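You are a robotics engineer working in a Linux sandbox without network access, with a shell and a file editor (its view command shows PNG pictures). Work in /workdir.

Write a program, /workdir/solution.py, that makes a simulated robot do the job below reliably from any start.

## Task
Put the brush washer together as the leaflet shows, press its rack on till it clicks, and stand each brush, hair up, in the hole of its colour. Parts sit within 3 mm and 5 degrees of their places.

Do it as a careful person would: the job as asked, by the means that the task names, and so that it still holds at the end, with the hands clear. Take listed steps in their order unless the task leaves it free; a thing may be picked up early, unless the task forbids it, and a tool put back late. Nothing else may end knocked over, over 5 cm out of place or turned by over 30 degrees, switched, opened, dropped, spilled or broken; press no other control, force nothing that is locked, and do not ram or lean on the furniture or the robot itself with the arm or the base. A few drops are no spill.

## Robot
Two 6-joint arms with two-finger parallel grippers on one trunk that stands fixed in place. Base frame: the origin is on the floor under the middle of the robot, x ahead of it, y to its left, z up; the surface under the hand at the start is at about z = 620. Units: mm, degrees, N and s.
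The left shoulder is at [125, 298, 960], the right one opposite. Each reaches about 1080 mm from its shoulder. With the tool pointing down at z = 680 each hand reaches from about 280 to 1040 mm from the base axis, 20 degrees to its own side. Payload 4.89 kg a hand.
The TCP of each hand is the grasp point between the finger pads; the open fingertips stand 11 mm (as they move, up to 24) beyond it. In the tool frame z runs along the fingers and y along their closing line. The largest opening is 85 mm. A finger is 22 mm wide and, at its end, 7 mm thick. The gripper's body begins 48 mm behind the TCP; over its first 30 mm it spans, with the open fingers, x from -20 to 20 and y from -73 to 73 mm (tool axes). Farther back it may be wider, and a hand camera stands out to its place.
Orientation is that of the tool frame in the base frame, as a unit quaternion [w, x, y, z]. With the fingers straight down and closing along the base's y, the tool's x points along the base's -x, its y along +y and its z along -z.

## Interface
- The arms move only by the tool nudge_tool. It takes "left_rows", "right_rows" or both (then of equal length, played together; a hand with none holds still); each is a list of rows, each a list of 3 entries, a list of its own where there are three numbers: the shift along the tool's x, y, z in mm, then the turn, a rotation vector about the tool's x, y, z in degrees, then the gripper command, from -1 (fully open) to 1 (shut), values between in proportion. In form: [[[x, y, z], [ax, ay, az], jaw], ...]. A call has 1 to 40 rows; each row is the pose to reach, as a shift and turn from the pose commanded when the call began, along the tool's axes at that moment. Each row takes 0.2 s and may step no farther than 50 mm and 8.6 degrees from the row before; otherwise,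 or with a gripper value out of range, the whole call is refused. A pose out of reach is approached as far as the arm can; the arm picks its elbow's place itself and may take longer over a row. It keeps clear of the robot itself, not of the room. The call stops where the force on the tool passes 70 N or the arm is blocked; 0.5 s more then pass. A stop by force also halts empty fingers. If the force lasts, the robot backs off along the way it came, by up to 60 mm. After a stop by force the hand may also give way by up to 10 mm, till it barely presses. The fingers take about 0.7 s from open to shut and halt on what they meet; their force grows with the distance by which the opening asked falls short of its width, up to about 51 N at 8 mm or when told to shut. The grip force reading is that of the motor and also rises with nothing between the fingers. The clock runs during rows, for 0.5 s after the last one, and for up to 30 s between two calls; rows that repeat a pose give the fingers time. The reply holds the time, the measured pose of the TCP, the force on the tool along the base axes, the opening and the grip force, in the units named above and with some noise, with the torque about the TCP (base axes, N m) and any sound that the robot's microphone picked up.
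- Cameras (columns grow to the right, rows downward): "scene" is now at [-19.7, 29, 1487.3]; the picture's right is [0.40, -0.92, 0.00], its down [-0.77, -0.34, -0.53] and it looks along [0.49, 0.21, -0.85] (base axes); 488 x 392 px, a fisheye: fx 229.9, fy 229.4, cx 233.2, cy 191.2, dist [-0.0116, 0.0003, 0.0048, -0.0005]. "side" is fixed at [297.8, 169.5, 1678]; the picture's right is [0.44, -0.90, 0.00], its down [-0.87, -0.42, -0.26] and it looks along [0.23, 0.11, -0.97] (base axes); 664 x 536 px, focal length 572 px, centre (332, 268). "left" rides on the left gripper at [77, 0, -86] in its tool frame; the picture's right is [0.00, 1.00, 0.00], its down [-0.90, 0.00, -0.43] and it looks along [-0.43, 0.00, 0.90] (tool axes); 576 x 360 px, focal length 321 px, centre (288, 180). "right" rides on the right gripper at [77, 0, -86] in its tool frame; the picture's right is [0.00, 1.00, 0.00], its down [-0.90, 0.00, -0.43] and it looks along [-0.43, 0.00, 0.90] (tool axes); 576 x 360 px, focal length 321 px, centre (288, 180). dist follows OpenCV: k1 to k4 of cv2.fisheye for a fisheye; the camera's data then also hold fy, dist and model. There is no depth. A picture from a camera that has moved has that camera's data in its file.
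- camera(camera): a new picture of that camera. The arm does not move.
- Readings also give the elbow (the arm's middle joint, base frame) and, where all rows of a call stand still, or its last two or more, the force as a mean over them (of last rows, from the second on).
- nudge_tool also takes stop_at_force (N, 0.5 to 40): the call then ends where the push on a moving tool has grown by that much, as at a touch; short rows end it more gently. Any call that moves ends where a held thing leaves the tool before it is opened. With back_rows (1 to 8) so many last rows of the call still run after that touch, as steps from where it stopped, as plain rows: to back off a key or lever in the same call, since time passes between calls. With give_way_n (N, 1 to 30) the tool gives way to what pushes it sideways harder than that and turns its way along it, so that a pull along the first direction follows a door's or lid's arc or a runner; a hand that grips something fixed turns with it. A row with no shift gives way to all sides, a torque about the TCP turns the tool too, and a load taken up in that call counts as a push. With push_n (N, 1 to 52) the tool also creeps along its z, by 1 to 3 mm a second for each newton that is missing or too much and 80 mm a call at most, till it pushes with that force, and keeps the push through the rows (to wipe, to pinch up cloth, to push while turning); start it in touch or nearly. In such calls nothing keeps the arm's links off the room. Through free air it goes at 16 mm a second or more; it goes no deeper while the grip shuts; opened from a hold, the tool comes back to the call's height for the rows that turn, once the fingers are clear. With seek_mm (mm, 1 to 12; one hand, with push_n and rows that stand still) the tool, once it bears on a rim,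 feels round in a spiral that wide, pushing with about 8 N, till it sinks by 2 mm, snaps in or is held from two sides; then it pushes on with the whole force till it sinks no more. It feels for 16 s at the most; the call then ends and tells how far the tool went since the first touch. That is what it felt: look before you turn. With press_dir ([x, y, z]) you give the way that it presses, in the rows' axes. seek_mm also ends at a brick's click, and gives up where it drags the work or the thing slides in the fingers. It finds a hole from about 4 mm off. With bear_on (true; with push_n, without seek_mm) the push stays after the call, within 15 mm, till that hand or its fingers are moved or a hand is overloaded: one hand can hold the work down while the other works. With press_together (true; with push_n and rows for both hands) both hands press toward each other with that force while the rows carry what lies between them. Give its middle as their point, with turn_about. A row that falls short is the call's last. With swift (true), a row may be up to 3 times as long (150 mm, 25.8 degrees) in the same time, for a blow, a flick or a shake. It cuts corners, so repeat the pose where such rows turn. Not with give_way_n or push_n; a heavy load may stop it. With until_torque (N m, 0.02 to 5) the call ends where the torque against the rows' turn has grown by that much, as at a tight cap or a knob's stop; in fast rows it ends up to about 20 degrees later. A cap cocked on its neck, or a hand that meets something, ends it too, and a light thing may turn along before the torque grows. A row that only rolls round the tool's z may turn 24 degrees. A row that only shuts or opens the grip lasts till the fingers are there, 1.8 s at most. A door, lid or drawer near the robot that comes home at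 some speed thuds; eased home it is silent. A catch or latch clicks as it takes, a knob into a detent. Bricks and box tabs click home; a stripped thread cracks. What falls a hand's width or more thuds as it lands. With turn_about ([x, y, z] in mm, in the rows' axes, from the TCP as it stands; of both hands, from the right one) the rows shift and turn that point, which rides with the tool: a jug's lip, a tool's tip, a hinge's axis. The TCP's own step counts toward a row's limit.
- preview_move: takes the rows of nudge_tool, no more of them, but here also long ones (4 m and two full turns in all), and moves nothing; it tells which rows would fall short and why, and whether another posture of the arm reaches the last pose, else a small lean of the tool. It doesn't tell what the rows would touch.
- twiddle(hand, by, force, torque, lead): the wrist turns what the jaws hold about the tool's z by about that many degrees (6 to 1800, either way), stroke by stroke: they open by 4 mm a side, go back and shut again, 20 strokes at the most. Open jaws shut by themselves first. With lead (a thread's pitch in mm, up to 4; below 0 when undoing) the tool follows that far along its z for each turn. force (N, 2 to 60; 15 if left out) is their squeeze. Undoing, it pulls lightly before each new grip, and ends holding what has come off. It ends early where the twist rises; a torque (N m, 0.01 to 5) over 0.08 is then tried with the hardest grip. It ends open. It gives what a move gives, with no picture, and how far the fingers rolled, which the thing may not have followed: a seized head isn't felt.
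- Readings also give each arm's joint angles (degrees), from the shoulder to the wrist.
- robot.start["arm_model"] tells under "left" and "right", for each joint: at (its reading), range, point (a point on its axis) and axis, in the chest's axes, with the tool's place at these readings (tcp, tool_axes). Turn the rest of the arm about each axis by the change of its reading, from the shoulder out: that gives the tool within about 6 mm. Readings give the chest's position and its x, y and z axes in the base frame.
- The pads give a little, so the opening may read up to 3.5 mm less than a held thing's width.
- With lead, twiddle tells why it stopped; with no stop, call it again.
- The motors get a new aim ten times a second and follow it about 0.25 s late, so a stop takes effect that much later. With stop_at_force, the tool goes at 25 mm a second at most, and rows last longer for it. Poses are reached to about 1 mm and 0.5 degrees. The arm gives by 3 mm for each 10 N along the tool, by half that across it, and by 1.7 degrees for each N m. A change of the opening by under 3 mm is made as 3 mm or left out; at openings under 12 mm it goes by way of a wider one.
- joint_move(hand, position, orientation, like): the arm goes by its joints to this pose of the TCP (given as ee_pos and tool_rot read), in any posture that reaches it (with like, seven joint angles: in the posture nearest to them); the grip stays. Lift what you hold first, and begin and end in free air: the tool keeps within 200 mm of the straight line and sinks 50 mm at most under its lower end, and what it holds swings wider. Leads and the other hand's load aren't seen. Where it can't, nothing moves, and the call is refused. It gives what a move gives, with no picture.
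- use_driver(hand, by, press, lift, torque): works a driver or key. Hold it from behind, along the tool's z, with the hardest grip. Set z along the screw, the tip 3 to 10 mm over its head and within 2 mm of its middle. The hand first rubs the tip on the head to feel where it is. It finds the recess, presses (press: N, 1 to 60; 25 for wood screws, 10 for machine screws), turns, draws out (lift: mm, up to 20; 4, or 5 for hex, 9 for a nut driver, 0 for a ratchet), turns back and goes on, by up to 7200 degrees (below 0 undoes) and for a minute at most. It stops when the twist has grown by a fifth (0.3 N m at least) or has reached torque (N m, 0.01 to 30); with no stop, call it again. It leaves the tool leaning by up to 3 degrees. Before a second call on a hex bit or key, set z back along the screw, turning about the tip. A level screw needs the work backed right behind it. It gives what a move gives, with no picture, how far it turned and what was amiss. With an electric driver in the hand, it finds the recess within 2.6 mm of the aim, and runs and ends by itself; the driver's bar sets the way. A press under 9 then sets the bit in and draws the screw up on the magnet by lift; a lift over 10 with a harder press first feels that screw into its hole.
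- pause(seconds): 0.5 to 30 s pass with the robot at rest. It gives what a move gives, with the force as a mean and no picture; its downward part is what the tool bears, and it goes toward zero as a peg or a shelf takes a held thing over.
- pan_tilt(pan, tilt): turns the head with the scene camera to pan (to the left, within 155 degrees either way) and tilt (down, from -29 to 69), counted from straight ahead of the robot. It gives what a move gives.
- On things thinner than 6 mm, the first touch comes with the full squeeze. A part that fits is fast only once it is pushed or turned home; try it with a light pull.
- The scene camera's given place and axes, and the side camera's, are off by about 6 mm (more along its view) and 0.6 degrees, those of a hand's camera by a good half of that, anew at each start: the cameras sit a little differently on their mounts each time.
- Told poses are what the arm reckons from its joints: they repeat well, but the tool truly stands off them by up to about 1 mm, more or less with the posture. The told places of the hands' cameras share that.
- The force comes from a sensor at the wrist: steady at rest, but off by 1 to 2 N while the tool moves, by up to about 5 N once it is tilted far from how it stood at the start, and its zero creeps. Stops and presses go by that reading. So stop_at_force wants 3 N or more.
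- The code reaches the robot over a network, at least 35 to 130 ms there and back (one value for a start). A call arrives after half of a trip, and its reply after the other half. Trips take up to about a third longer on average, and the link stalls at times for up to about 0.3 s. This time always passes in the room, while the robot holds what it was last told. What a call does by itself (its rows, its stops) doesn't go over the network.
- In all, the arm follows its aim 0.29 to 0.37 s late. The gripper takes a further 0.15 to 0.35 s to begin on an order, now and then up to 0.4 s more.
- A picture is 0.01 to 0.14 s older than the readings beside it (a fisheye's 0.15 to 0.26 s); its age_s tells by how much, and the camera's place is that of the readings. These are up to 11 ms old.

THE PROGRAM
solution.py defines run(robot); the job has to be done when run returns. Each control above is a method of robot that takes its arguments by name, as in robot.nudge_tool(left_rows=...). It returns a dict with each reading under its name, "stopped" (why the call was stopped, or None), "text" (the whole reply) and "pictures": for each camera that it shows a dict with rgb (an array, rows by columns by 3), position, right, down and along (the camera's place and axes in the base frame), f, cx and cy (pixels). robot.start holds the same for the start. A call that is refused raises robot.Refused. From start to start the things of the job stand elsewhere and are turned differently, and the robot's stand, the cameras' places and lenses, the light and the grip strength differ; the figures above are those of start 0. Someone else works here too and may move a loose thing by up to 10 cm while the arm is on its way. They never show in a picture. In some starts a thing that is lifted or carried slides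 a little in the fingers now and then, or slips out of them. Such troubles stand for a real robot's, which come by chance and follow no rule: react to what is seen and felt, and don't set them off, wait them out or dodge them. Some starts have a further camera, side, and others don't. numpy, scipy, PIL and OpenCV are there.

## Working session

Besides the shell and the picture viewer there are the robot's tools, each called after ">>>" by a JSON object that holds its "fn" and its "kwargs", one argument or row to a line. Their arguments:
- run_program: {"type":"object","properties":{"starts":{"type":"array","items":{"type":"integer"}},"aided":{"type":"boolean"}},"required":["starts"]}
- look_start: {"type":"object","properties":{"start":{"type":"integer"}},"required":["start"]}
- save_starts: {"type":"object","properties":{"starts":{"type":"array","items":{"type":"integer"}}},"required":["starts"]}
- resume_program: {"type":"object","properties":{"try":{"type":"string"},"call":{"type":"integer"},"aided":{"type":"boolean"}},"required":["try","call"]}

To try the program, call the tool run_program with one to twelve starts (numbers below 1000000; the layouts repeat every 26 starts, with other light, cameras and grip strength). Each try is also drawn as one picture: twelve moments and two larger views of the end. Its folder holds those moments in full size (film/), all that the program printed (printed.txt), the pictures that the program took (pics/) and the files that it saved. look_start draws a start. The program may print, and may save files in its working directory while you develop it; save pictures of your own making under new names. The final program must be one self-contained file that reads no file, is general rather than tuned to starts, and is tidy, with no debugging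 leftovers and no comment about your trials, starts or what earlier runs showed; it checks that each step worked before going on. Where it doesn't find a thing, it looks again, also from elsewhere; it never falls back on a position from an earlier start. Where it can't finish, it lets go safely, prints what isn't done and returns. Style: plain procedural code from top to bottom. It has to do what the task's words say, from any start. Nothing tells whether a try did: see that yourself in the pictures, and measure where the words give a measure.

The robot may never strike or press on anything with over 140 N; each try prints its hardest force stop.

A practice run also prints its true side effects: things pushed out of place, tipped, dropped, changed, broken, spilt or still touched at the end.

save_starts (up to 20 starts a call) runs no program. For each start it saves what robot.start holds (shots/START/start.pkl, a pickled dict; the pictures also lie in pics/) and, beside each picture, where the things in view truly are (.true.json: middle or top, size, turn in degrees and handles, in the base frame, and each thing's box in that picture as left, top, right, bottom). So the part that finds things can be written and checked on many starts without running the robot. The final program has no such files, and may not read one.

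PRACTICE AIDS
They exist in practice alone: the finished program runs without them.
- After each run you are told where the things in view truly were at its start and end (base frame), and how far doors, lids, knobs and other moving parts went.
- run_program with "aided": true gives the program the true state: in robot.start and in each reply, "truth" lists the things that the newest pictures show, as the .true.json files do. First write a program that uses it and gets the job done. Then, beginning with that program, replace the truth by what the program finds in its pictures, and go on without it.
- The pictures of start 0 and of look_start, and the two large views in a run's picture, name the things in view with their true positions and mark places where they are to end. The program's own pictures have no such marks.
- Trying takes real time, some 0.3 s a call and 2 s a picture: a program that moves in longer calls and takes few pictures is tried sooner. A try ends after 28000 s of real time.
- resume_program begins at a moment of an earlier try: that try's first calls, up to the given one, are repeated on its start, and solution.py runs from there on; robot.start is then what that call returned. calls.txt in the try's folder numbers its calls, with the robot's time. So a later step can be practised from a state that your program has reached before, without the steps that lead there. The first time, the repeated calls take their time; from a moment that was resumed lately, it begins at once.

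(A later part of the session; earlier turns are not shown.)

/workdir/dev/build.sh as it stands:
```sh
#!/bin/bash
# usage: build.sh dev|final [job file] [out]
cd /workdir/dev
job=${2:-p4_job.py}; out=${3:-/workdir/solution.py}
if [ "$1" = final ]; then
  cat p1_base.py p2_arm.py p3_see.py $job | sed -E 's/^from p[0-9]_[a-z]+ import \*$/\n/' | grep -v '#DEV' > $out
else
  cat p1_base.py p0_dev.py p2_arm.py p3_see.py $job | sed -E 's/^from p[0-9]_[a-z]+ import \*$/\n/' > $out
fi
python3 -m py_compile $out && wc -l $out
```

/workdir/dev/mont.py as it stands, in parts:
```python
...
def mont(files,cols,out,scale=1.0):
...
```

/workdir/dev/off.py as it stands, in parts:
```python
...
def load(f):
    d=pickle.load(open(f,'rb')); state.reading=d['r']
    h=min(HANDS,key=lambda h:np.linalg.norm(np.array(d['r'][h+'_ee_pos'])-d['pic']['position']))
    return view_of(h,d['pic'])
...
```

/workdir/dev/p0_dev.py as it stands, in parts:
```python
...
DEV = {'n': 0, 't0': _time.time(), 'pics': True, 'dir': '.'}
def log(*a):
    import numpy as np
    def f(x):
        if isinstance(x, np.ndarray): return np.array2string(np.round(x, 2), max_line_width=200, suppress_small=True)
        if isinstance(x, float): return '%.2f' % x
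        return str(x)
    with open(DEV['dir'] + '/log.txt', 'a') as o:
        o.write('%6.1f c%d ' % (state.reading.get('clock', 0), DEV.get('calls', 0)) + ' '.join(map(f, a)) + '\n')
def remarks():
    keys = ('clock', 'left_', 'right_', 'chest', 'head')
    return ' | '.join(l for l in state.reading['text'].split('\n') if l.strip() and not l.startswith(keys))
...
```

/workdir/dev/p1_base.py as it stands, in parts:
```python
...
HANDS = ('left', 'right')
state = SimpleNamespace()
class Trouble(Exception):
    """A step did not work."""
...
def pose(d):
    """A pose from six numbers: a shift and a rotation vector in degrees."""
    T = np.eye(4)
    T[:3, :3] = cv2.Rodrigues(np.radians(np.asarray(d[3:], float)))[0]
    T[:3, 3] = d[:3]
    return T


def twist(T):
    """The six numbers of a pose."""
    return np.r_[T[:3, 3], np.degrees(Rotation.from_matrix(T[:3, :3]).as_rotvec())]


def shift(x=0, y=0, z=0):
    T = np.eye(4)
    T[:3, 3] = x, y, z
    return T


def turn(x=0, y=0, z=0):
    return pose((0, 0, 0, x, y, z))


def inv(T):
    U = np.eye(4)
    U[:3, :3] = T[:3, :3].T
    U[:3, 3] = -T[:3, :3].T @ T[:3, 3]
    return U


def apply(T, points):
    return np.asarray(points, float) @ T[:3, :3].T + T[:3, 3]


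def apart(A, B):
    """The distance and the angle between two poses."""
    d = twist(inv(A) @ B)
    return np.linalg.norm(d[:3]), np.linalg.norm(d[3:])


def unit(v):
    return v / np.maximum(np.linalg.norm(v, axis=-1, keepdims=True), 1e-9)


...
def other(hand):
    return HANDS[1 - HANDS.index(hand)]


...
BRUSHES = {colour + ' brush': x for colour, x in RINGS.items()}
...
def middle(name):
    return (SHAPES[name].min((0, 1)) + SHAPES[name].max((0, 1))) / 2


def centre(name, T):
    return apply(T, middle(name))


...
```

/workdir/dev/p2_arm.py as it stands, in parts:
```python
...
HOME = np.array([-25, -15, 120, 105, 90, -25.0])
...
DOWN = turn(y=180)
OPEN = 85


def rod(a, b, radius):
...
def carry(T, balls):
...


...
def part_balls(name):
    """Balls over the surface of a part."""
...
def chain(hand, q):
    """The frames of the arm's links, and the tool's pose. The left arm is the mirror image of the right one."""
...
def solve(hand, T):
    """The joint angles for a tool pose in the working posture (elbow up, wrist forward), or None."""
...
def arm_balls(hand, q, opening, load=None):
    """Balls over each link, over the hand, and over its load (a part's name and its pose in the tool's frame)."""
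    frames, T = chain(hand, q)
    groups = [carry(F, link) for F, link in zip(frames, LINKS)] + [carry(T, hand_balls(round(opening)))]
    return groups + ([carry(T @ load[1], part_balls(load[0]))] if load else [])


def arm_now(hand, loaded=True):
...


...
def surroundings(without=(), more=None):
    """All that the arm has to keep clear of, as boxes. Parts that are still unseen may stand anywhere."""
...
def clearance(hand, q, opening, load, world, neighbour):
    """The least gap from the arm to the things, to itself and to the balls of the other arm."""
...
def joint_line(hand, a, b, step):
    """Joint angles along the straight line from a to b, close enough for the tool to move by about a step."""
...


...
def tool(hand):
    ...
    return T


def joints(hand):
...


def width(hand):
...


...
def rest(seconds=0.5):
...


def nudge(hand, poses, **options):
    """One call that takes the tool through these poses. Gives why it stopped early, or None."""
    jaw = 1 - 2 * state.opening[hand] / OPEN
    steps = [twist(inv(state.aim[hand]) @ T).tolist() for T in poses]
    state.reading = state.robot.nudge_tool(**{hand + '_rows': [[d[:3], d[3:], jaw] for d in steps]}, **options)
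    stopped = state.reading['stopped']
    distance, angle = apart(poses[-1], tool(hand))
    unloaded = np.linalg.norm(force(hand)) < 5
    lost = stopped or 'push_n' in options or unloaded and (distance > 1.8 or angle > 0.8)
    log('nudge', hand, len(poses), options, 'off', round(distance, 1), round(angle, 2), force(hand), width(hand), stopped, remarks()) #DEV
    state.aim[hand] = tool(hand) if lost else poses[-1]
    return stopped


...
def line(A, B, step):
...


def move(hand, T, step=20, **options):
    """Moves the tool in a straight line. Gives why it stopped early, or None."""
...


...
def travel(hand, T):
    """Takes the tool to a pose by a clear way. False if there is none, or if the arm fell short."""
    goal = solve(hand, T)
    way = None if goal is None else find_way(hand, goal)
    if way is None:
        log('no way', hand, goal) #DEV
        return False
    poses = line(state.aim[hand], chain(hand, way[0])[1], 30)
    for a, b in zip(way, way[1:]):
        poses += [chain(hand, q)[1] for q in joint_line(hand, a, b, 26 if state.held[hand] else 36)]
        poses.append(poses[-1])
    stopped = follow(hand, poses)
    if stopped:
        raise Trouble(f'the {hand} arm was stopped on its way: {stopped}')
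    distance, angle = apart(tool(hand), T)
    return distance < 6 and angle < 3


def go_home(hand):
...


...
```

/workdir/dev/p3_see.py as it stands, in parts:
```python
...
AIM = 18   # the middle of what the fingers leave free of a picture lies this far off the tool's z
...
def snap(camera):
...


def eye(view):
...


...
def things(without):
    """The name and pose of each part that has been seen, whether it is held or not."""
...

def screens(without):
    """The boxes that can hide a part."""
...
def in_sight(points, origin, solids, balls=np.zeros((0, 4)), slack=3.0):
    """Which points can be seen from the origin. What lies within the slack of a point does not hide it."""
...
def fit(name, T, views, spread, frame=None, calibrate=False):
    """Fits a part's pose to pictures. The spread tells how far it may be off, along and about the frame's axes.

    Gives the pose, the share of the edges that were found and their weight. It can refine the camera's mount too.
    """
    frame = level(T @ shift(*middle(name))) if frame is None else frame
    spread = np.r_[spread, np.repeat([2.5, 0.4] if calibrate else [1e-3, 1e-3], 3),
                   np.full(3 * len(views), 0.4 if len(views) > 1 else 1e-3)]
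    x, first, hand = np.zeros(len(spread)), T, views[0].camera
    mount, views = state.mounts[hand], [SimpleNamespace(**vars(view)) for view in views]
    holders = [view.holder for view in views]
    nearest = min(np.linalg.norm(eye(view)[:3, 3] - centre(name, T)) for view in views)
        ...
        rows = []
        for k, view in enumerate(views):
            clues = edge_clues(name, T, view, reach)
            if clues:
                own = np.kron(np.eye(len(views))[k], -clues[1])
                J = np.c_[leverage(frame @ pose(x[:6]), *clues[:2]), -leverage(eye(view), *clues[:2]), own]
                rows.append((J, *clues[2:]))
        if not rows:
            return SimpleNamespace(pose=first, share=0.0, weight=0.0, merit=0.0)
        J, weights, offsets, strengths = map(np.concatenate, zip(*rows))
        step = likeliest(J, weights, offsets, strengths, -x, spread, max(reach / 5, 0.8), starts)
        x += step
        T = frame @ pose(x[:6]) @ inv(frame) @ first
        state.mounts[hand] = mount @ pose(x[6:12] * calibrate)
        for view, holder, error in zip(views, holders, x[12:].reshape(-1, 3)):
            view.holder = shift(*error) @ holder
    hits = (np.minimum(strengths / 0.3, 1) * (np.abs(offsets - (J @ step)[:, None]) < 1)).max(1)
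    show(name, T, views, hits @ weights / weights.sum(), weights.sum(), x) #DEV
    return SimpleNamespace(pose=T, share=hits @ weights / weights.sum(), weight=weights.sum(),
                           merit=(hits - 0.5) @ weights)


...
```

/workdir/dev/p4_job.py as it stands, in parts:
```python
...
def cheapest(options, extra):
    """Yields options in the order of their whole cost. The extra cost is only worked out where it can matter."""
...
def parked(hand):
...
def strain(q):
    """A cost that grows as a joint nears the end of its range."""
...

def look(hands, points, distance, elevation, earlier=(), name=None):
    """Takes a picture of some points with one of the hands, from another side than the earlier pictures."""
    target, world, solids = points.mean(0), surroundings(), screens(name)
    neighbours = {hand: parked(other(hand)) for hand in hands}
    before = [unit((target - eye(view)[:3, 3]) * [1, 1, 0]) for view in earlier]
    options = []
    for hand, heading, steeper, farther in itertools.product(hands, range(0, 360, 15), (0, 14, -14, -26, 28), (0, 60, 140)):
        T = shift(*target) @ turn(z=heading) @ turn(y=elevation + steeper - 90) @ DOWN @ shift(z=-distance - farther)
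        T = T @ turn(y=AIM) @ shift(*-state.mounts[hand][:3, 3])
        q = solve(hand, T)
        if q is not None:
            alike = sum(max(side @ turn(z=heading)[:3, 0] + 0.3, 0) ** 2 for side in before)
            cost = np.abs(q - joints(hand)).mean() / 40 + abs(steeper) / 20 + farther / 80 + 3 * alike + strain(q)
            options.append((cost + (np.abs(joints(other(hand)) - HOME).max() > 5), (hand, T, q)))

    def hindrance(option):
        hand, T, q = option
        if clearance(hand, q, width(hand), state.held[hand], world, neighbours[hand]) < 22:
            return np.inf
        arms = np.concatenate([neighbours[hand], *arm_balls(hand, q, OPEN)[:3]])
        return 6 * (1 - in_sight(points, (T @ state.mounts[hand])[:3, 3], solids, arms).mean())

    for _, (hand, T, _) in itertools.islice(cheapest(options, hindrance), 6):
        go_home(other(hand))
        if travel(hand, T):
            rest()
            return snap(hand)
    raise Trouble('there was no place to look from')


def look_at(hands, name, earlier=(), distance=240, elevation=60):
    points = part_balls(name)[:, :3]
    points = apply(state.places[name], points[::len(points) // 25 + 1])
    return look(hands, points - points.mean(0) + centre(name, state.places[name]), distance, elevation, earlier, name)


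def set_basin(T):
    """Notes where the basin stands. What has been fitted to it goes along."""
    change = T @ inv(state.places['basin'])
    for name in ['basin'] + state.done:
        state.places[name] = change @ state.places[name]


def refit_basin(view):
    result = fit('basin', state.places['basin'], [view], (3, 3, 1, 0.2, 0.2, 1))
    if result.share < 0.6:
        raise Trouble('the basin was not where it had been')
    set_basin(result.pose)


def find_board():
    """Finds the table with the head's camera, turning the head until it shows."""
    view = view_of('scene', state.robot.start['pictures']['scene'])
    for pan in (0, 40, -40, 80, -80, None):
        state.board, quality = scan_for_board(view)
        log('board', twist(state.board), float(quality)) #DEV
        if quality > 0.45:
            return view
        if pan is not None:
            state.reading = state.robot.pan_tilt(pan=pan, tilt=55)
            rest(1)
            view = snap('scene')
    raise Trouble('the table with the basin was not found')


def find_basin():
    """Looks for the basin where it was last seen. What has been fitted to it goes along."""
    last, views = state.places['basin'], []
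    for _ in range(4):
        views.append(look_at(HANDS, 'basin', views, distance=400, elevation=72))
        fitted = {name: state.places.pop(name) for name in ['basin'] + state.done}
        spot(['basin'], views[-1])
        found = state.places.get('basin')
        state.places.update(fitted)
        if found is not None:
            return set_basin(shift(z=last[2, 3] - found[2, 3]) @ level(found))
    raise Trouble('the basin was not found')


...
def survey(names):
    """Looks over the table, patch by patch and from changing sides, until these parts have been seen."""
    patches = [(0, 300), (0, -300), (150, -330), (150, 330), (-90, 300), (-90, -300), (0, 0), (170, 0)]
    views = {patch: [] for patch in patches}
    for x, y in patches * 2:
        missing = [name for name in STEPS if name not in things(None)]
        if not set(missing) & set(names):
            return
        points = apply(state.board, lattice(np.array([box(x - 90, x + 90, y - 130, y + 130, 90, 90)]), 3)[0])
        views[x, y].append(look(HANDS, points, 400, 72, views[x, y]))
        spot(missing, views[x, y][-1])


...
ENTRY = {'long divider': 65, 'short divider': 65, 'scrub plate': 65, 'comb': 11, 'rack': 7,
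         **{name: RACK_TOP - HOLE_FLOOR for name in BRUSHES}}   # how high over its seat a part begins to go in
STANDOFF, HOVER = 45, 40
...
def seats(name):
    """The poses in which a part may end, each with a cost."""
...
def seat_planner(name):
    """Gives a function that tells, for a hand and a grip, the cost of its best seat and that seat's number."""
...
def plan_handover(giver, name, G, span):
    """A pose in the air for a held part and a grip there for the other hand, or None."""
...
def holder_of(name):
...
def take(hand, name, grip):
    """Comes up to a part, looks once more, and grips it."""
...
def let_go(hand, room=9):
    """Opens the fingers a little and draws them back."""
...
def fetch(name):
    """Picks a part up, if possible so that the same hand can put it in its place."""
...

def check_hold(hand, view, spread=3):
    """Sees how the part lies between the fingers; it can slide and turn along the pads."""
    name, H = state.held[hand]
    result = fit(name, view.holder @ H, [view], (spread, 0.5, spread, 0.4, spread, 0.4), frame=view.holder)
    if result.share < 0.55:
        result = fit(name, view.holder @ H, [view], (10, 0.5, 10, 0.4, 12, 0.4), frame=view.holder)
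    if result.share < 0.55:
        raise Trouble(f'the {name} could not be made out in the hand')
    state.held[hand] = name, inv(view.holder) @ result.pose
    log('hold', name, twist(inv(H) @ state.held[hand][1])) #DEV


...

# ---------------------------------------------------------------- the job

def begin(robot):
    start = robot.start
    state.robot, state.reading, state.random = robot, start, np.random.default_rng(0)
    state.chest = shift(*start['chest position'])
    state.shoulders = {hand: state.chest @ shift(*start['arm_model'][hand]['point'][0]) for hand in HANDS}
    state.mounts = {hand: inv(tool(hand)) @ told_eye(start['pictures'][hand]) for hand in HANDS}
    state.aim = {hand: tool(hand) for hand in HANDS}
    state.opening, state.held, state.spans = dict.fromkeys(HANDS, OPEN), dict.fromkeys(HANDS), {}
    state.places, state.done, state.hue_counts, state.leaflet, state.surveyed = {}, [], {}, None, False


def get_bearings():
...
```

```bash
cd /workdir; cat dev/off.py; cat dev/t_plan.py; cat dev/mont.py
```

```text
"""offline harness: from off import *"""
import sys,os,pickle,json,glob,time,subprocess
sys.path.insert(0,'/workdir/dev'); sys.path.insert(0,'/tmp')
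subprocess.run(['/workdir/dev/build.sh','dev','p4_job.py' if os.path.exists('/workdir/dev/p4_job.py') else '/dev/null','/tmp/sol.py'],stdout=subprocess.DEVNULL)
from sol import *
import sol
from mont import mont
np.set_printoptions(precision=2,suppress=True,linewidth=200)
os.makedirs('/tmp/off',exist_ok=True); DEV['dir']='/tmp/off'
for f in glob.glob('/tmp/off/*'): os.remove(f)
def boot(s):
    d=pickle.load(open(f'/workdir/shots/{s}/start.pkl','rb'))
    state.reading=d; state.chest=shift(*d['chest position'])
    state.shoulders={h:state.chest@shift(*d['arm_model'][h]['point'][0]) for h in HANDS}
    state.leaflet=None; state.hue_counts={}; state.places={}; state.surveyed=False; state.held={h:None for h in HANDS}
    state.aim={h:tool(h) for h in HANDS}; state.opening={h:OPEN for h in HANDS}; state.random=np.random.default_rng(0)
    state.mounts={h:inv(tool(h))@told_eye(d['pictures'][h]) for h in HANDS}
    return d
def truth(s):
    o={}
    for k in (s%26,s):
        for f in glob.glob(f'/workdir/shots/{k}/pics/*.true.json'):
            for t in json.load(open(f))['things']: o[t['name']]=t
    return o
def load(f):
    d=pickle.load(open(f,'rb')); state.reading=d['r']
    h=min(HANDS,key=lambda h:np.linalg.norm(np.array(d['r'][h+'_ee_pos'])-d['pic']['position']))
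    return view_of(h,d['pic'])
ALL=list(range(26))+list(range(1001,1021))
def true_board(s):
    t=truth(s)
    if 'brush basin' in t: b=t['brush basin']; return shift(*b['centre'][:2],629)@turn(z=b['yaw']+90)
    b=t['stippling brush']; return shift(*b['centre'][:2],629)@turn(z=b['yaw']+90)@shift(33,209,0)
TRUE={'basin':'brush basin','comb':'wiper comb','rack':'brush rack','red brush':'flat wash brush','yellow brush':'stippling brush','green brush':'pointed brush'}
from off import *
def true_places(s):
    t=truth(s); P={'basin':true_board(s)}; B=P['basin']
    P['long divider']=B@shift(82,240,3)@turn(z=-90); P['short divider']=B@shift(-5,240,3)@turn(z=90)
    for n,y in (('yellow',-209),('red',-271),('green',-331)): P[n+' brush']=B@shift(-130,y,20)@turn(y=90)
    for n in ('scrub plate','comb','rack'):
        k=t.get(TRUE.get(n,n))
        if not k: continue
        if n=='rack': R=turn(z=k['yaw'])@turn(x=90)
        elif k['tilt']>45: R=turn(z=k['yaw']+90)@turn(x=100)
        else: R=turn(z=k['yaw']+90)
        P[n]=shift(*k['centre'])@R@shift(*-middle(n))
        if n=='rack': P[n]=shift(z=max(0,k['foot_top_z'][1]-(k['centre'][2]+17)))@P[n]
    return P
def setup(s):
    d=boot(s); state.board=true_board(s); state.done=[]; state.spans={}
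    state.leaflet=scan_for_leaflet([view_of(h,d['pictures'][h]) for h in ('left','right','scene')])[0]
    state.places=true_places(s); state.surveyed=True
    state.reading=dict(d)
    for h in HANDS: state.reading[h+'_joint angles']=np.insert(HOME,2,0)
if __name__=='__main__':
  for s in map(int,sys.argv[1:]):
    setup(s); o=[]
    for name in STEPS:
        t0=time.time()
        if name in state.places:
            bs=seat_planner(name)
            r=next(pick_options(name,lambda h,g:bs(h,g.pose,g.width)[0]),None)
            if r and r[0]<25:
                h,g=r[1]; c,n=bs(h,g.pose,g.width)
                o.append('%s %s %.1f(%d/%d%s)'%(name[:3],h[0],r[0],slant(state.places[name]@g.pose),slant(seats(name)[n][0]@g.pose),'*' if seats(name)[n][1] else ''))
            else:
                for k,(c,(h,g)) in enumerate(itertools.islice(pick_options(name,lambda h,g:0),60)):
                    p=plan_handover(h,name,g.pose,g.width)
                    if p: o.append('%s H#%d %s %.1f x%d>x%d %.1f @%s'%(name[:3],k,h[0],c,g.pose[0,3],p.grip.pose[0,3],p.cost,apply(inv(state.board),centre(name,p.pose)).round().astype(int))); break
                else: o.append(name+' NONE')
            if time.time()-t0>2: o[-1]+=' %.0fs'%(time.time()-t0)
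        state.places[name]=seats(name)[0][0]
    print(s,' | '.join(o),flush=True)
import cv2, numpy as np, sys
def mont(files,cols,out,scale=1.0):
    ims=[cv2.imread(f) if isinstance(f,str) else f for f in files]
    ims=[cv2.resize(i,None,fx=scale,fy=scale,interpolation=cv2.INTER_AREA if scale<1 else cv2.INTER_CUBIC) for i in ims]
    h=max(i.shape[0] for i in ims); w=max(i.shape[1] for i in ims)
    rows=(len(ims)+cols-1)//cols
    M=np.zeros((rows*h,cols*w,3),np.uint8)
    for k,i in enumerate(ims):
        M[k//cols*h:k//cols*h+i.shape[0],k%cols*w:k%cols*w+i.shape[1]]=i
    cv2.imwrite(out,M)
if __name__=='__main__':
    mont(sys.argv[4:],int(sys.argv[1]),sys.argv[3],float(sys.argv[2]))
```

```bash
cd /workdir/runs/010_start0; cat printed.txt | head -40; ls film; python3 /workdir/dev/mont.py 2 0.9 /tmp/m.png f037.jpg f038.jpg f040.jpg f041.jpg
```

```text
Not done: the short divider did not go in
00_0s.png
01_13s.png
02_30s.png
03_43s.png
04_55s.png
05_73s.png
06_90s.png
07_113s.png
08_126s.png
09_142s.png
10_175s.png
11_193s.png
```

View /tmp/m.png

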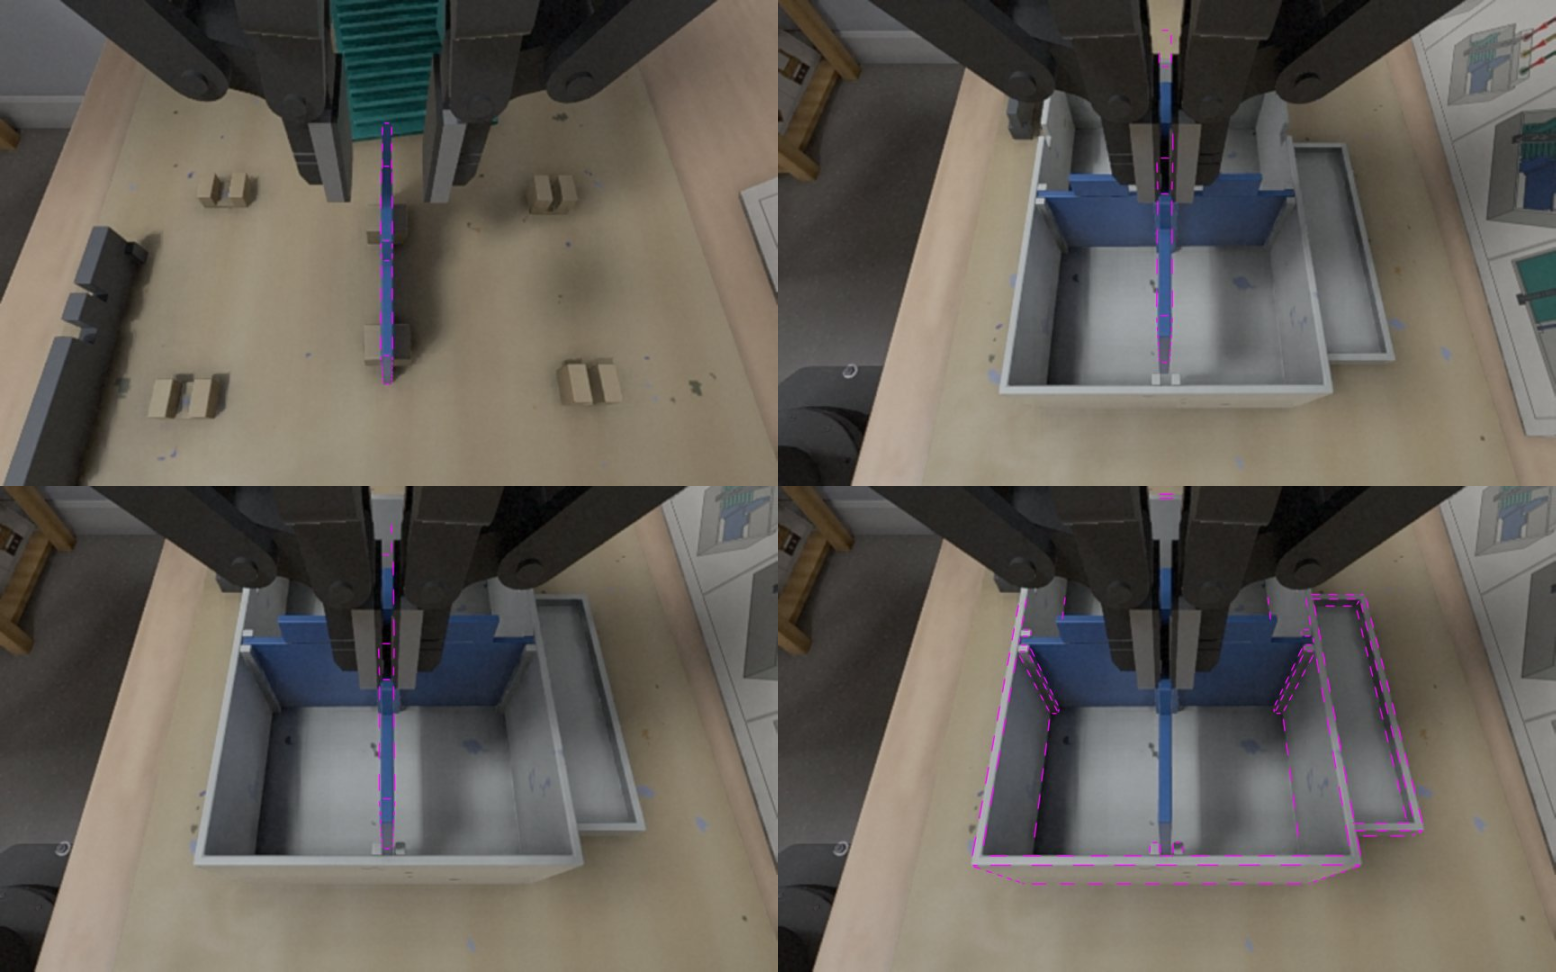

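```bash
cd /workdir/runs/010_start0; cat > /tmp/a.py <<'E'
import sys; sys.path.insert(0,'/workdir/dev')
from off import *
ims=[]
for c in (55,58,86,89):
    cam,pic,st=pickle.load(open(f'/workdir/runs/010_start0/c{c:03d}.pkl','rb'))
    im=(255*(pic['rgb'][:,:,::-1]/255.)**.55).astype(np.uint8)
    ims.append(cv2.rotate(cv2.resize(im[60:360,238:338],None,fx=3.4,fy=3.4,interpolation=cv2.INTER_CUBIC),cv2.ROTATE_180))
mont(ims,4,'/tmp/m.png')
E
python3 /tmp/a.py
```

```text
(no output)
```

View /tmp/m.png

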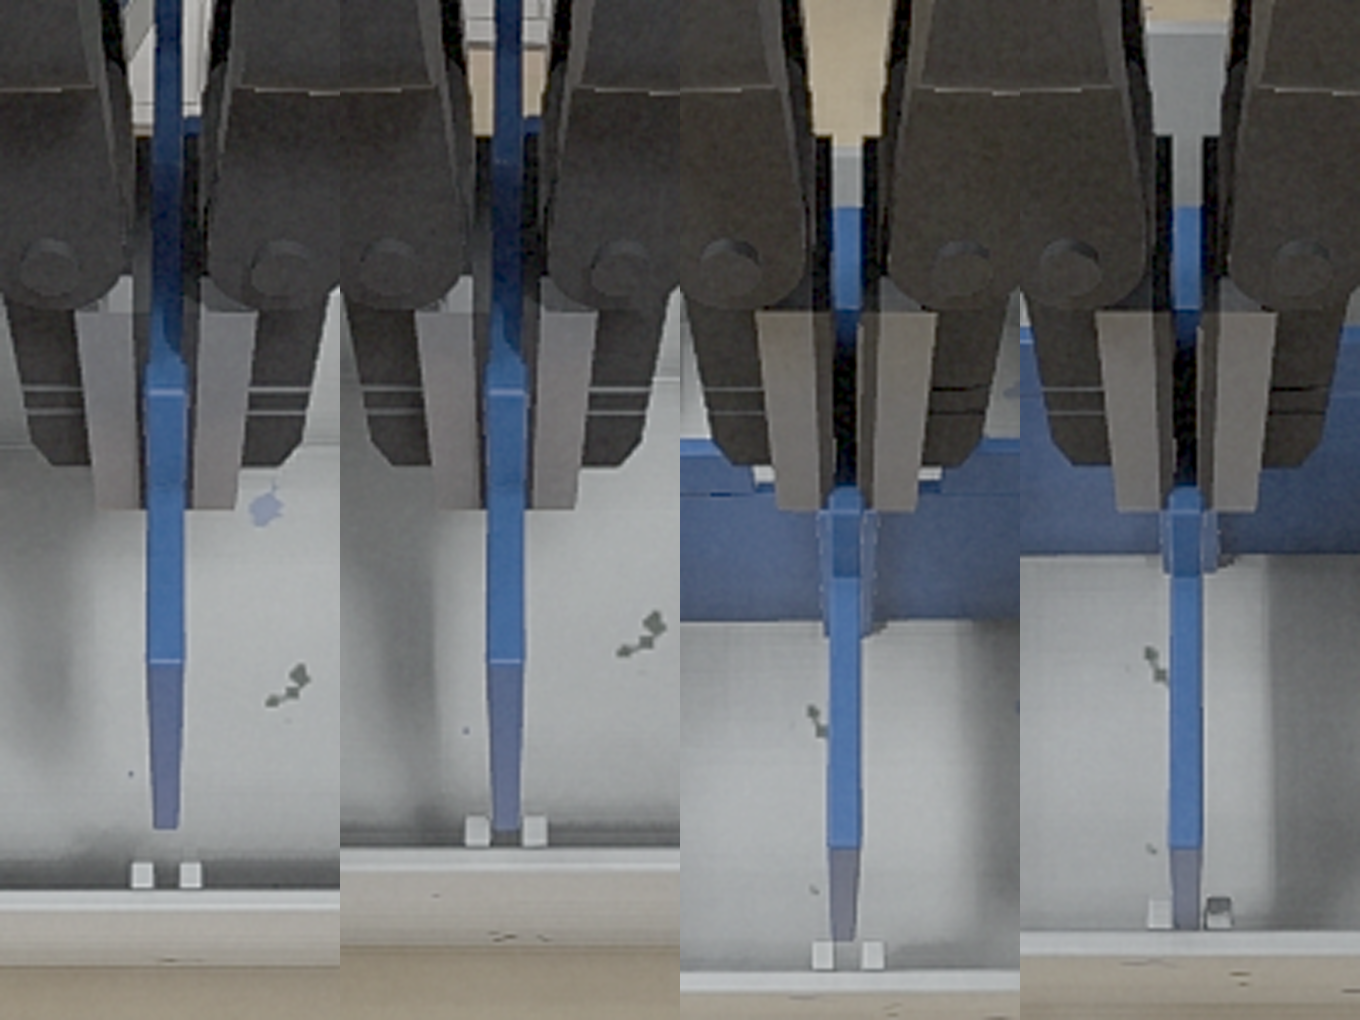

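```bash
cd /workdir
cd dev; python3 - <<'E'
import re
def sub(f,a,b,n=1):
    s=open(f).read(); assert s.count(a)>=1,(f,a); open(f,'w').write(s.replace(a,b) if n==0 else s.replace(a,b,n))
sub('p0_dev.py',"keys = ('clock', 'left_', 'right_', 'chest', 'head')","keys = ('clock', 'left_', 'right_', 'chest', 'head', 'left joints allow', 'right joints allow')")
# arm
sub('p2_arm.py',"""    return groups + ([carry(T @ load[1], part_balls(load[0]))] if load else [])""",
"""    return groups + [carry(shift(z=-sag) @ T @ load[1], part_balls(load[0])) for sag in (0, SAG) if load]""")
sub('p2_arm.py',"OPEN = 85\n","OPEN = 85\nSAG = 20   # room that is left under a load, in case it slides in the fingers\n")
sub('p2_arm.py',"""    state.aim[hand] = tool(hand) if lost else poses[-1]
    return stopped""","""    state.aim[hand] = tool(hand) if lost else poses[-1] @ pose(0.3 * twist(inv(poses[-1]) @ tool(hand)))
    state.clicked |= 'click' in state.reading['text']
    return stopped""")
sub('p2_arm.py',"""    poses = line(state.aim[hand], chain(hand, way[0])[1], 30)
    for a, b in zip(way, way[1:]):
        poses += [chain(hand, q)[1] for q in joint_line(hand, a, b, 26 if state.held[hand] else 36)]
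        poses.append(poses[-1])
""","""    poses = line(state.aim[hand], chain(hand, way[0])[1], 30)
    for a, b in zip(way, way[1:]):
        for q in joint_line(hand, a, b, 26 if state.held[hand] else 36):
            U = chain(hand, q)[1]
            poses += line(poses[-1], U, 14) if U[2, 3] < state.board[2, 3] + 130 else [U]
        poses.append(poses[-1])
""")
# see
sub('p3_see.py',"return SimpleNamespace(pose=first, share=0.0, weight=0.0, merit=0.0)","return SimpleNamespace(pose=first, views=views, share=0.0, weight=0.0, merit=0.0)")
sub('p3_see.py',"""    return SimpleNamespace(pose=T, share=hits @ weights / weights.sum(), weight=weights.sum(),
                           merit=(hits - 0.5) @ weights)""","""    return SimpleNamespace(pose=T, views=views, share=hits @ weights / weights.sum(), weight=weights.sum(),
                           merit=(hits - 0.5) @ weights)""")
sub('p3_see.py',"""    Gives the pose, the share of the edges that were found and their weight. It can refine the camera's mount too.""",
"""    Gives the pose, the views shifted to agree on it, the share of the edges that were found and their weight.
    It can refine the camera's mount too.""")
s=open('p4_job.py').read()
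a=s.index('def look(hands'); b=s.index('def look_at(')
s=s[:a]+'''def neighbour_of(hand):
    """Balls over the other arm as it will stand: where it is while it holds something, or else at home."""
    return arm_now(other(hand)) if state.held[other(hand)] else parked(other(hand))


def make_room(hand):
    if not state.held[other(hand)]:
        go_home(other(hand))


def free_hands():
    return [hand for hand in HANDS if not state.held[hand]]


def look(hands, points, distance, elevation, shun=(), name=None, keep_out=()):
    """Takes a picture of some points with one of the hands, if possible not along the directions to shun."""
    target, world, solids = points.mean(0), surroundings(), screens(name)
    neighbours = {hand: neighbour_of(hand) for hand in hands}
    options = []
    for hand, heading, steeper, farther in itertools.product(hands, range(0, 360, 15), (0, 14, -14, -26, 28), (0, 60, 140)):
        T = shift(*target) @ turn(z=heading) @ turn(y=elevation + steeper - 90) @ DOWN @ shift(z=-distance - farther)
        T = T @ turn(y=AIM) @ shift(*-state.mounts[hand][:3, 3])
        q = solve(hand, T)
        if q is not None:
            alike = sum(max(side @ turn(z=heading)[:3, 0] + 0.3, 0) ** 2 for side in shun)
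            cost = np.abs(q - joints(hand)).mean() / 40 + abs(steeper) / 20 + farther / 80 + 3 * alike + strain(q)
            options.append((cost + (np.abs(joints(other(hand)) - HOME).max() > 5), (hand, T, q)))

    def hindrance(option):
        hand, T, q = option
        if clearance(hand, q, width(hand), state.held[hand], world, np.concatenate([neighbours[hand], *keep_out])) < 22:
            return np.inf
        arms = np.concatenate([neighbours[hand][neighbours[hand][:, 3] > 2], *arm_balls(hand, q, OPEN)[:3]])
        return 6 * (1 - in_sight(points, (T @ state.mounts[hand])[:3, 3], solids, arms).mean())

    for _, (hand, T, _) in itertools.islice(cheapest(options, hindrance), 6):
        make_room(hand)
        if travel(hand, T):
            rest()
            return snap(hand)
    raise Trouble('there was no place to look from')


def headings(views, target):
    return [unit((target - eye(view)[:3, 3]) * [1, 1, 0]) for view in views]


def points_on(name):
    """Some points of a part where it now is, spread around its middle."""
    T, points = things(None)[name], part_balls(name)[:, :3]
    points = apply(T, points[::len(points) // 25 + 1])
    return points - points.mean(0) + centre(name, T)


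'''+s[b:]
a=s.index('def look_at('); b=s.index('def set_basin')
s=s[:a]+'''def look_at(hands, name, earlier=(), distance=240, elevation=60):
    points = points_on(name)
    return look(hands, points, distance, elevation, headings(earlier, points.mean(0)), name)


'''+s[b:]
a=s.index('def refit_basin'); b=s.index('def find_board')
s=s[:a]+'''def refit_basin(views):
    """Notes where the basin stands as the first of the views has it, and gives the views shifted to agree on that."""
    result = fit('basin', state.places['basin'], views, (3, 3, 1, 0.2, 0.2, 1))
    if result.share < 0.6:
        raise Trouble('the basin was not where it had been')
    back = views[0].holder @ inv(result.views[0].holder)
    set_basin(back @ result.pose)
    for view in result.views:
        view.holder = back @ view.holder
    return result.views


'''+s[b:]
s=s.replace("look_at(HANDS, 'basin', views, distance=400","look_at(free_hands(), 'basin', views, distance=400")
s=s.replace("views[x, y].append(look(HANDS, points, 400, 72, views[x, y]))","views[x, y].append(look(free_hands(), points, 400, 72, headings(views[x, y], points.mean(0))))")
a=s.index('def check_hold'); b=s.index('# ---------------------------------------------------------------- the job')
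s=s[:a]+'''def look_at_load(hand, keep_out=()):
    """Has the other hand look at a held part from the side. Gives pictures from both hands, the holder's first."""
    name, across = state.held[hand][0], tool(hand)[:3, 0] * [1, 1, 0] + tool(hand)[:3, 2] * [1, 1, 0] * 0
    flat = np.cross(tool(hand)[:3, 1], [0, 0, 1])
    points = np.r_[points_on(name), points_on(name) - [0, 0, 30]]
    side = look([other(hand)], points, 270, 38, [0.7 * flat, -0.7 * flat], name, keep_out)
    return [snap(hand), side]


def check_hold(hand, views):
    """Sees how a part lies between the fingers. It can slide and turn along the pads."""
    name, H = state.held[hand]
    frame = views[0].holder
    result = fit(name, frame @ H, views[1:], (3, 0.7, 3, 0.4, 3, 0.4), frame)
    if result.share < 0.85:
        down = -frame[2, :3] * [1, 0, 1]
        slid = [frame @ shift(*sag * down) @ turn(y=angle) @ H for sag in (0, 12, 24) for angle in (0, -15, 15, -30, 30)]
        result = max([result] + [fit(name, T, views[1:], (6, 0.7, 6, 0.4, 6, 0.4), frame) for T in slid],
                     key=lambda result: result.merit)
    result = fit(name, result.pose, views, (1.5, 0.5, 1.5, 0.4, 1, 0.4), frame)
    if result.share < 0.6:
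        raise Trouble(f'the {name} could not be made out in the hand')
    state.held[hand] = name, inv(result.views[0].holder) @ result.pose
    log('hold', name, twist(state.held[hand][1] @ inv(H))) #DEV


def hand_over(giver):
    name, H = state.held[giver]
    plan, taker = plan_handover(giver, name, inv(H), state.spans[giver]), other(giver)
    if plan is None:
        raise Trouble(f'there was no way to pass the {name} to the other hand')
    log('handover', name, giver, float(plan.cost), twist(inv(state.board) @ plan.pose), twist(plan.grip.pose)) #DEV
    go_home(taker)
    if not travel(giver, plan.pose @ inv(H)):
        raise Trouble(f'the {name} could not be held out to the other hand')
    check_hold(giver, look_at_load(giver))
    distance, angle = apart(H, state.held[giver][1])
    if distance < 5 and angle < 4:
        if not take(taker, name, plan.grip):
            raise Trouble(f'the arms could not meet to pass the {name}')
        let_go(giver, room=12)
        go_home(giver)


# ---------------------------------------------------------------- putting parts in

def put_in(hand, name, number):
    def seat():
        return seats(name)[number][0]

    def over(height):
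        return seat() @ shift(z=height) @ inv(state.held[hand][1])

    def offset():
        return twist(inv(seat()) @ tool(hand) @ state.held[hand][1])

    def watch(views=None):
        if views is None:
            rest()
            views = [snap(hand), snap(other(hand))]
        check_hold(hand, refit_basin(views))
        log('offset', offset()) #DEV

    entry = ENTRY[name]
    go_home(other(hand))
    if not travel(hand, over(entry + HOVER)):
        raise Trouble(f'the {name} could not be brought over its place')
    later = [solve(hand, T) for T in (over(entry), over(0), over(0) @ shift(z=-STANDOFF))]
    watch(look_at_load(hand, [np.concatenate(arm_balls(hand, q, width(hand) + 9)) for q in later if q is not None]))
    for _ in range(4):
        if move(hand, over(entry + 6), 5, stop_at_force=6):
            raise Trouble(f'the {name} touched something over its place')
        watch()
        if np.abs(offset() - [0, 0, entry + 6, 0, 0, 0]).max() < 2.5:
            break
    move(hand, over(entry + 3), 1, stop_at_force=4)
    log('offset', offset()) #DEV
    stopped = move(hand, over(entry - 4), 0.7, stop_at_force=4)
    log('entry', offset()) #DEV
    if stopped:
        down = (-seat()[:3, 2] @ tool(hand)[:3, :3]).tolist()
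        nudge(hand, [state.aim[hand]] * 2, push_n=8, seek_mm=3, press_dir=down)
        log('sought', offset()) #DEV
    if offset()[2] > 4:
        move(hand, shift(z=3 - offset()[2]) @ state.aim[hand], 4, stop_at_force=10)
    log('down', offset()) #DEV
    move(hand, shift(z=-4 - offset()[2]) @ state.aim[hand], 0.7, stop_at_force=6)
    log('seated', offset()) #DEV
    if name == 'rack':
        down = (-seat()[:3, 2] @ tool(hand)[:3, :3]).tolist()
        for push in (15, 30, 45):
            nudge(hand, [state.aim[hand]] * 10, push_n=push, press_dir=down)
            log('pressed', offset()) #DEV
            if 'click' in state.reading['text']:
                break
    if offset()[2] > 3:
        watch()
    if offset()[2] > 3 and name not in BRUSHES:
        raise Trouble(f'the {name} did not go in')
    move(hand, tool(hand))
    let_go(hand)
    state.places[name] = seat()
    state.done.append(name)
    rest()
    result = fit(name, seat(), refit_basin([snap(hand), snap(other(hand))]), (2, 2, 4, 2, 2, 2))
    log('result', twist(inv(seat()) @ result.pose)) #DEV


def fit_part(name):
    if not holder_of(name):
        fetch(name)
    for _ in range(4):
        hand = holder_of(name)
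        cost, number = seat_planner(name)(hand, inv(state.held[hand][1]), state.spans[hand])
        if cost < 25:
            return put_in(hand, name, number)
        hand_over(hand)
    raise Trouble(f'no grip was found to put the {name} in its place')


'''+s[b:]
s=s.replace("name, across = state.held[hand][0], tool(hand)[:3, 0] * [1, 1, 0] + tool(hand)[:3, 2] * [1, 1, 0] * 0\n    flat = np.cross(tool(hand)[:3, 1], [0, 0, 1])","name, flat = state.held[hand][0], np.cross(tool(hand)[:3, 1], [0, 0, 1])")
s=s.replace("state.leaflet, state.surveyed = {}, [], {}, None, False\n","state.leaflet, state.surveyed = {}, [], {}, None, False\n    state.clicked = False\n")
open('p4_job.py','w').write(s)
E
./build.sh dev
```

```text
1482 /workdir/solution.py
```

>>> {"fn": "run_program", "kwargs": {
  "starts": [0,3]
}}

```text
start 0: the program ran to its end; ended at 264 s after 124 calls; force stops 0; side effects: none; picture: runs/011_start0/film.png
truly, at the start (base frame, mm): long divider middle [718.0, 440.0, 672.0], turned 180.0 degrees; short divider middle [633.0, 440.0, 672.0], turned -90.0 degrees; scrub plate middle [646.0, 608.0, 670.0], turned -171.0 degrees; wiper comb middle [497.0, 377.0, 644.0], turned 179.0 degrees; flat wash brush middle [605.0, -71.0, 649.0], turned -90.0 degrees; stippling brush middle [605.0, -9.0, 649.0], turned -90.0 degrees; pointed brush middle [605.0, -131.0, 649.0], turned -90.0 degrees; brush rack middle [808.0, -92.0, 646.0], turned 12.0 degrees; brush basin middle [638.0, 200.0, 664.0], turned -90.0 degrees; washer parts board middle [638.0, 200.0, 635.0], turned -90.0 degrees
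truly, at the end (base frame, mm): long divider middle [608.0, 197.0, 674.0], turned -90.0 degrees; short divider middle [608.0, 149.0, 674.0], turned -90.0 degrees; scrub plate middle [663.0, 500.0, 680.0], turned -151.0 degrees; wiper comb middle [497.0, 377.0, 644.0], turned 179.0 degrees; flat wash brush middle [605.0, -71.0, 649.0], turned -90.0 degrees; stippling brush middle [605.0, -9.0, 649.0], turned -90.0 degrees; pointed brush middle [605.0, -131.0, 649.0], turned -90.0 degrees; brush rack middle [808.0, -92.0, 646.0], turned 12.0 degrees; brush basin middle [638.0, 200.0, 664.0], turned -90.0 degrees; brush washer leaflet middle [925.0, 284.0, 753.0], turned -93.0 degrees; washer parts board middle [638.0, 200.0, 635.0], turned -90.0 degrees; top plan chest drawer middle [720.0, 200.0, 532.0], slid to 0.0 (shut 0.0, open 613.0)
truly, parts that move: top plan chest drawer slides from 0 (shut) to 613 (open) mm: 0 at the start, 0 to 0 on the way, 0 at the end; second plan chest drawer slides from 0 (shut) to 613 (open) mm: 0 at the start, 0 to 0 on the way, 0 at the end; third plan chest drawer slides from 0 (shut) to 613 (open) mm: 0 at the start, 0 to 0 on the way, 0 at the end
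Not done: the left arm was stopped on its way: stopped in row 14 (left hand): the held thing left the tool; the commanded pose is now the measured one

start 3: the program ran to its end; ended at 3 s after 1 calls; force stops 0; side effects: none; picture: runs/011_start3/film.png
truly, at the start (base frame, mm): long divider middle [668.0, 140.0, 672.0], turned -180.0 degrees; short divider middle [583.0, 140.0, 672.0], turned -90.0 degrees; scrub plate middle [655.0, 305.0, 670.0], turned 125.0 degrees; wiper comb middle [424.0, 101.0, 644.0], turned -9.0 degrees; flat wash brush middle [556.0, -371.0, 649.0], turned -90.0 degrees; stippling brush middle [555.0, -309.0, 649.0], turned -90.0 degrees; pointed brush middle [556.0, -431.0, 649.0], turned -90.0 degrees; brush rack middle [502.0, -491.0, 646.0], turned 172.0 degrees; brush basin middle [588.0, -100.0, 664.0], turned -90.0 degrees; washer parts board middle [588.0, -100.0, 635.0], turned -90.0 degrees
truly, at the end (base frame, mm): long divider middle [668.0, 140.0, 672.0], turned -180.0 degrees; short divider middle [583.0, 140.0, 672.0], turned -90.0 degrees; scrub plate middle [655.0, 305.0, 670.0], turned 125.0 degrees; wiper comb middle [424.0, 101.0, 644.0], turned -9.0 degrees; flat wash brush middle [556.0, -371.0, 649.0], turned -90.0 degrees; stippling brush middle [555.0, -309.0, 649.0], turned -90.0 degrees; pointed brush middle [556.0, -431.0, 649.0], turned -90.0 degrees; brush rack middle [502.0, -491.0, 646.0], turned 172.0 degrees; brush basin middle [588.0, -100.0, 664.0], turned -90.0 degrees; washer parts board middle [588.0, -100.0, 635.0], turned -90.0 degrees
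Not done: the left arm was stopped on its way: stopped in row 5 (left hand): the arm was blocked (upper arm on something outside); the commanded pose is now the measured one
```

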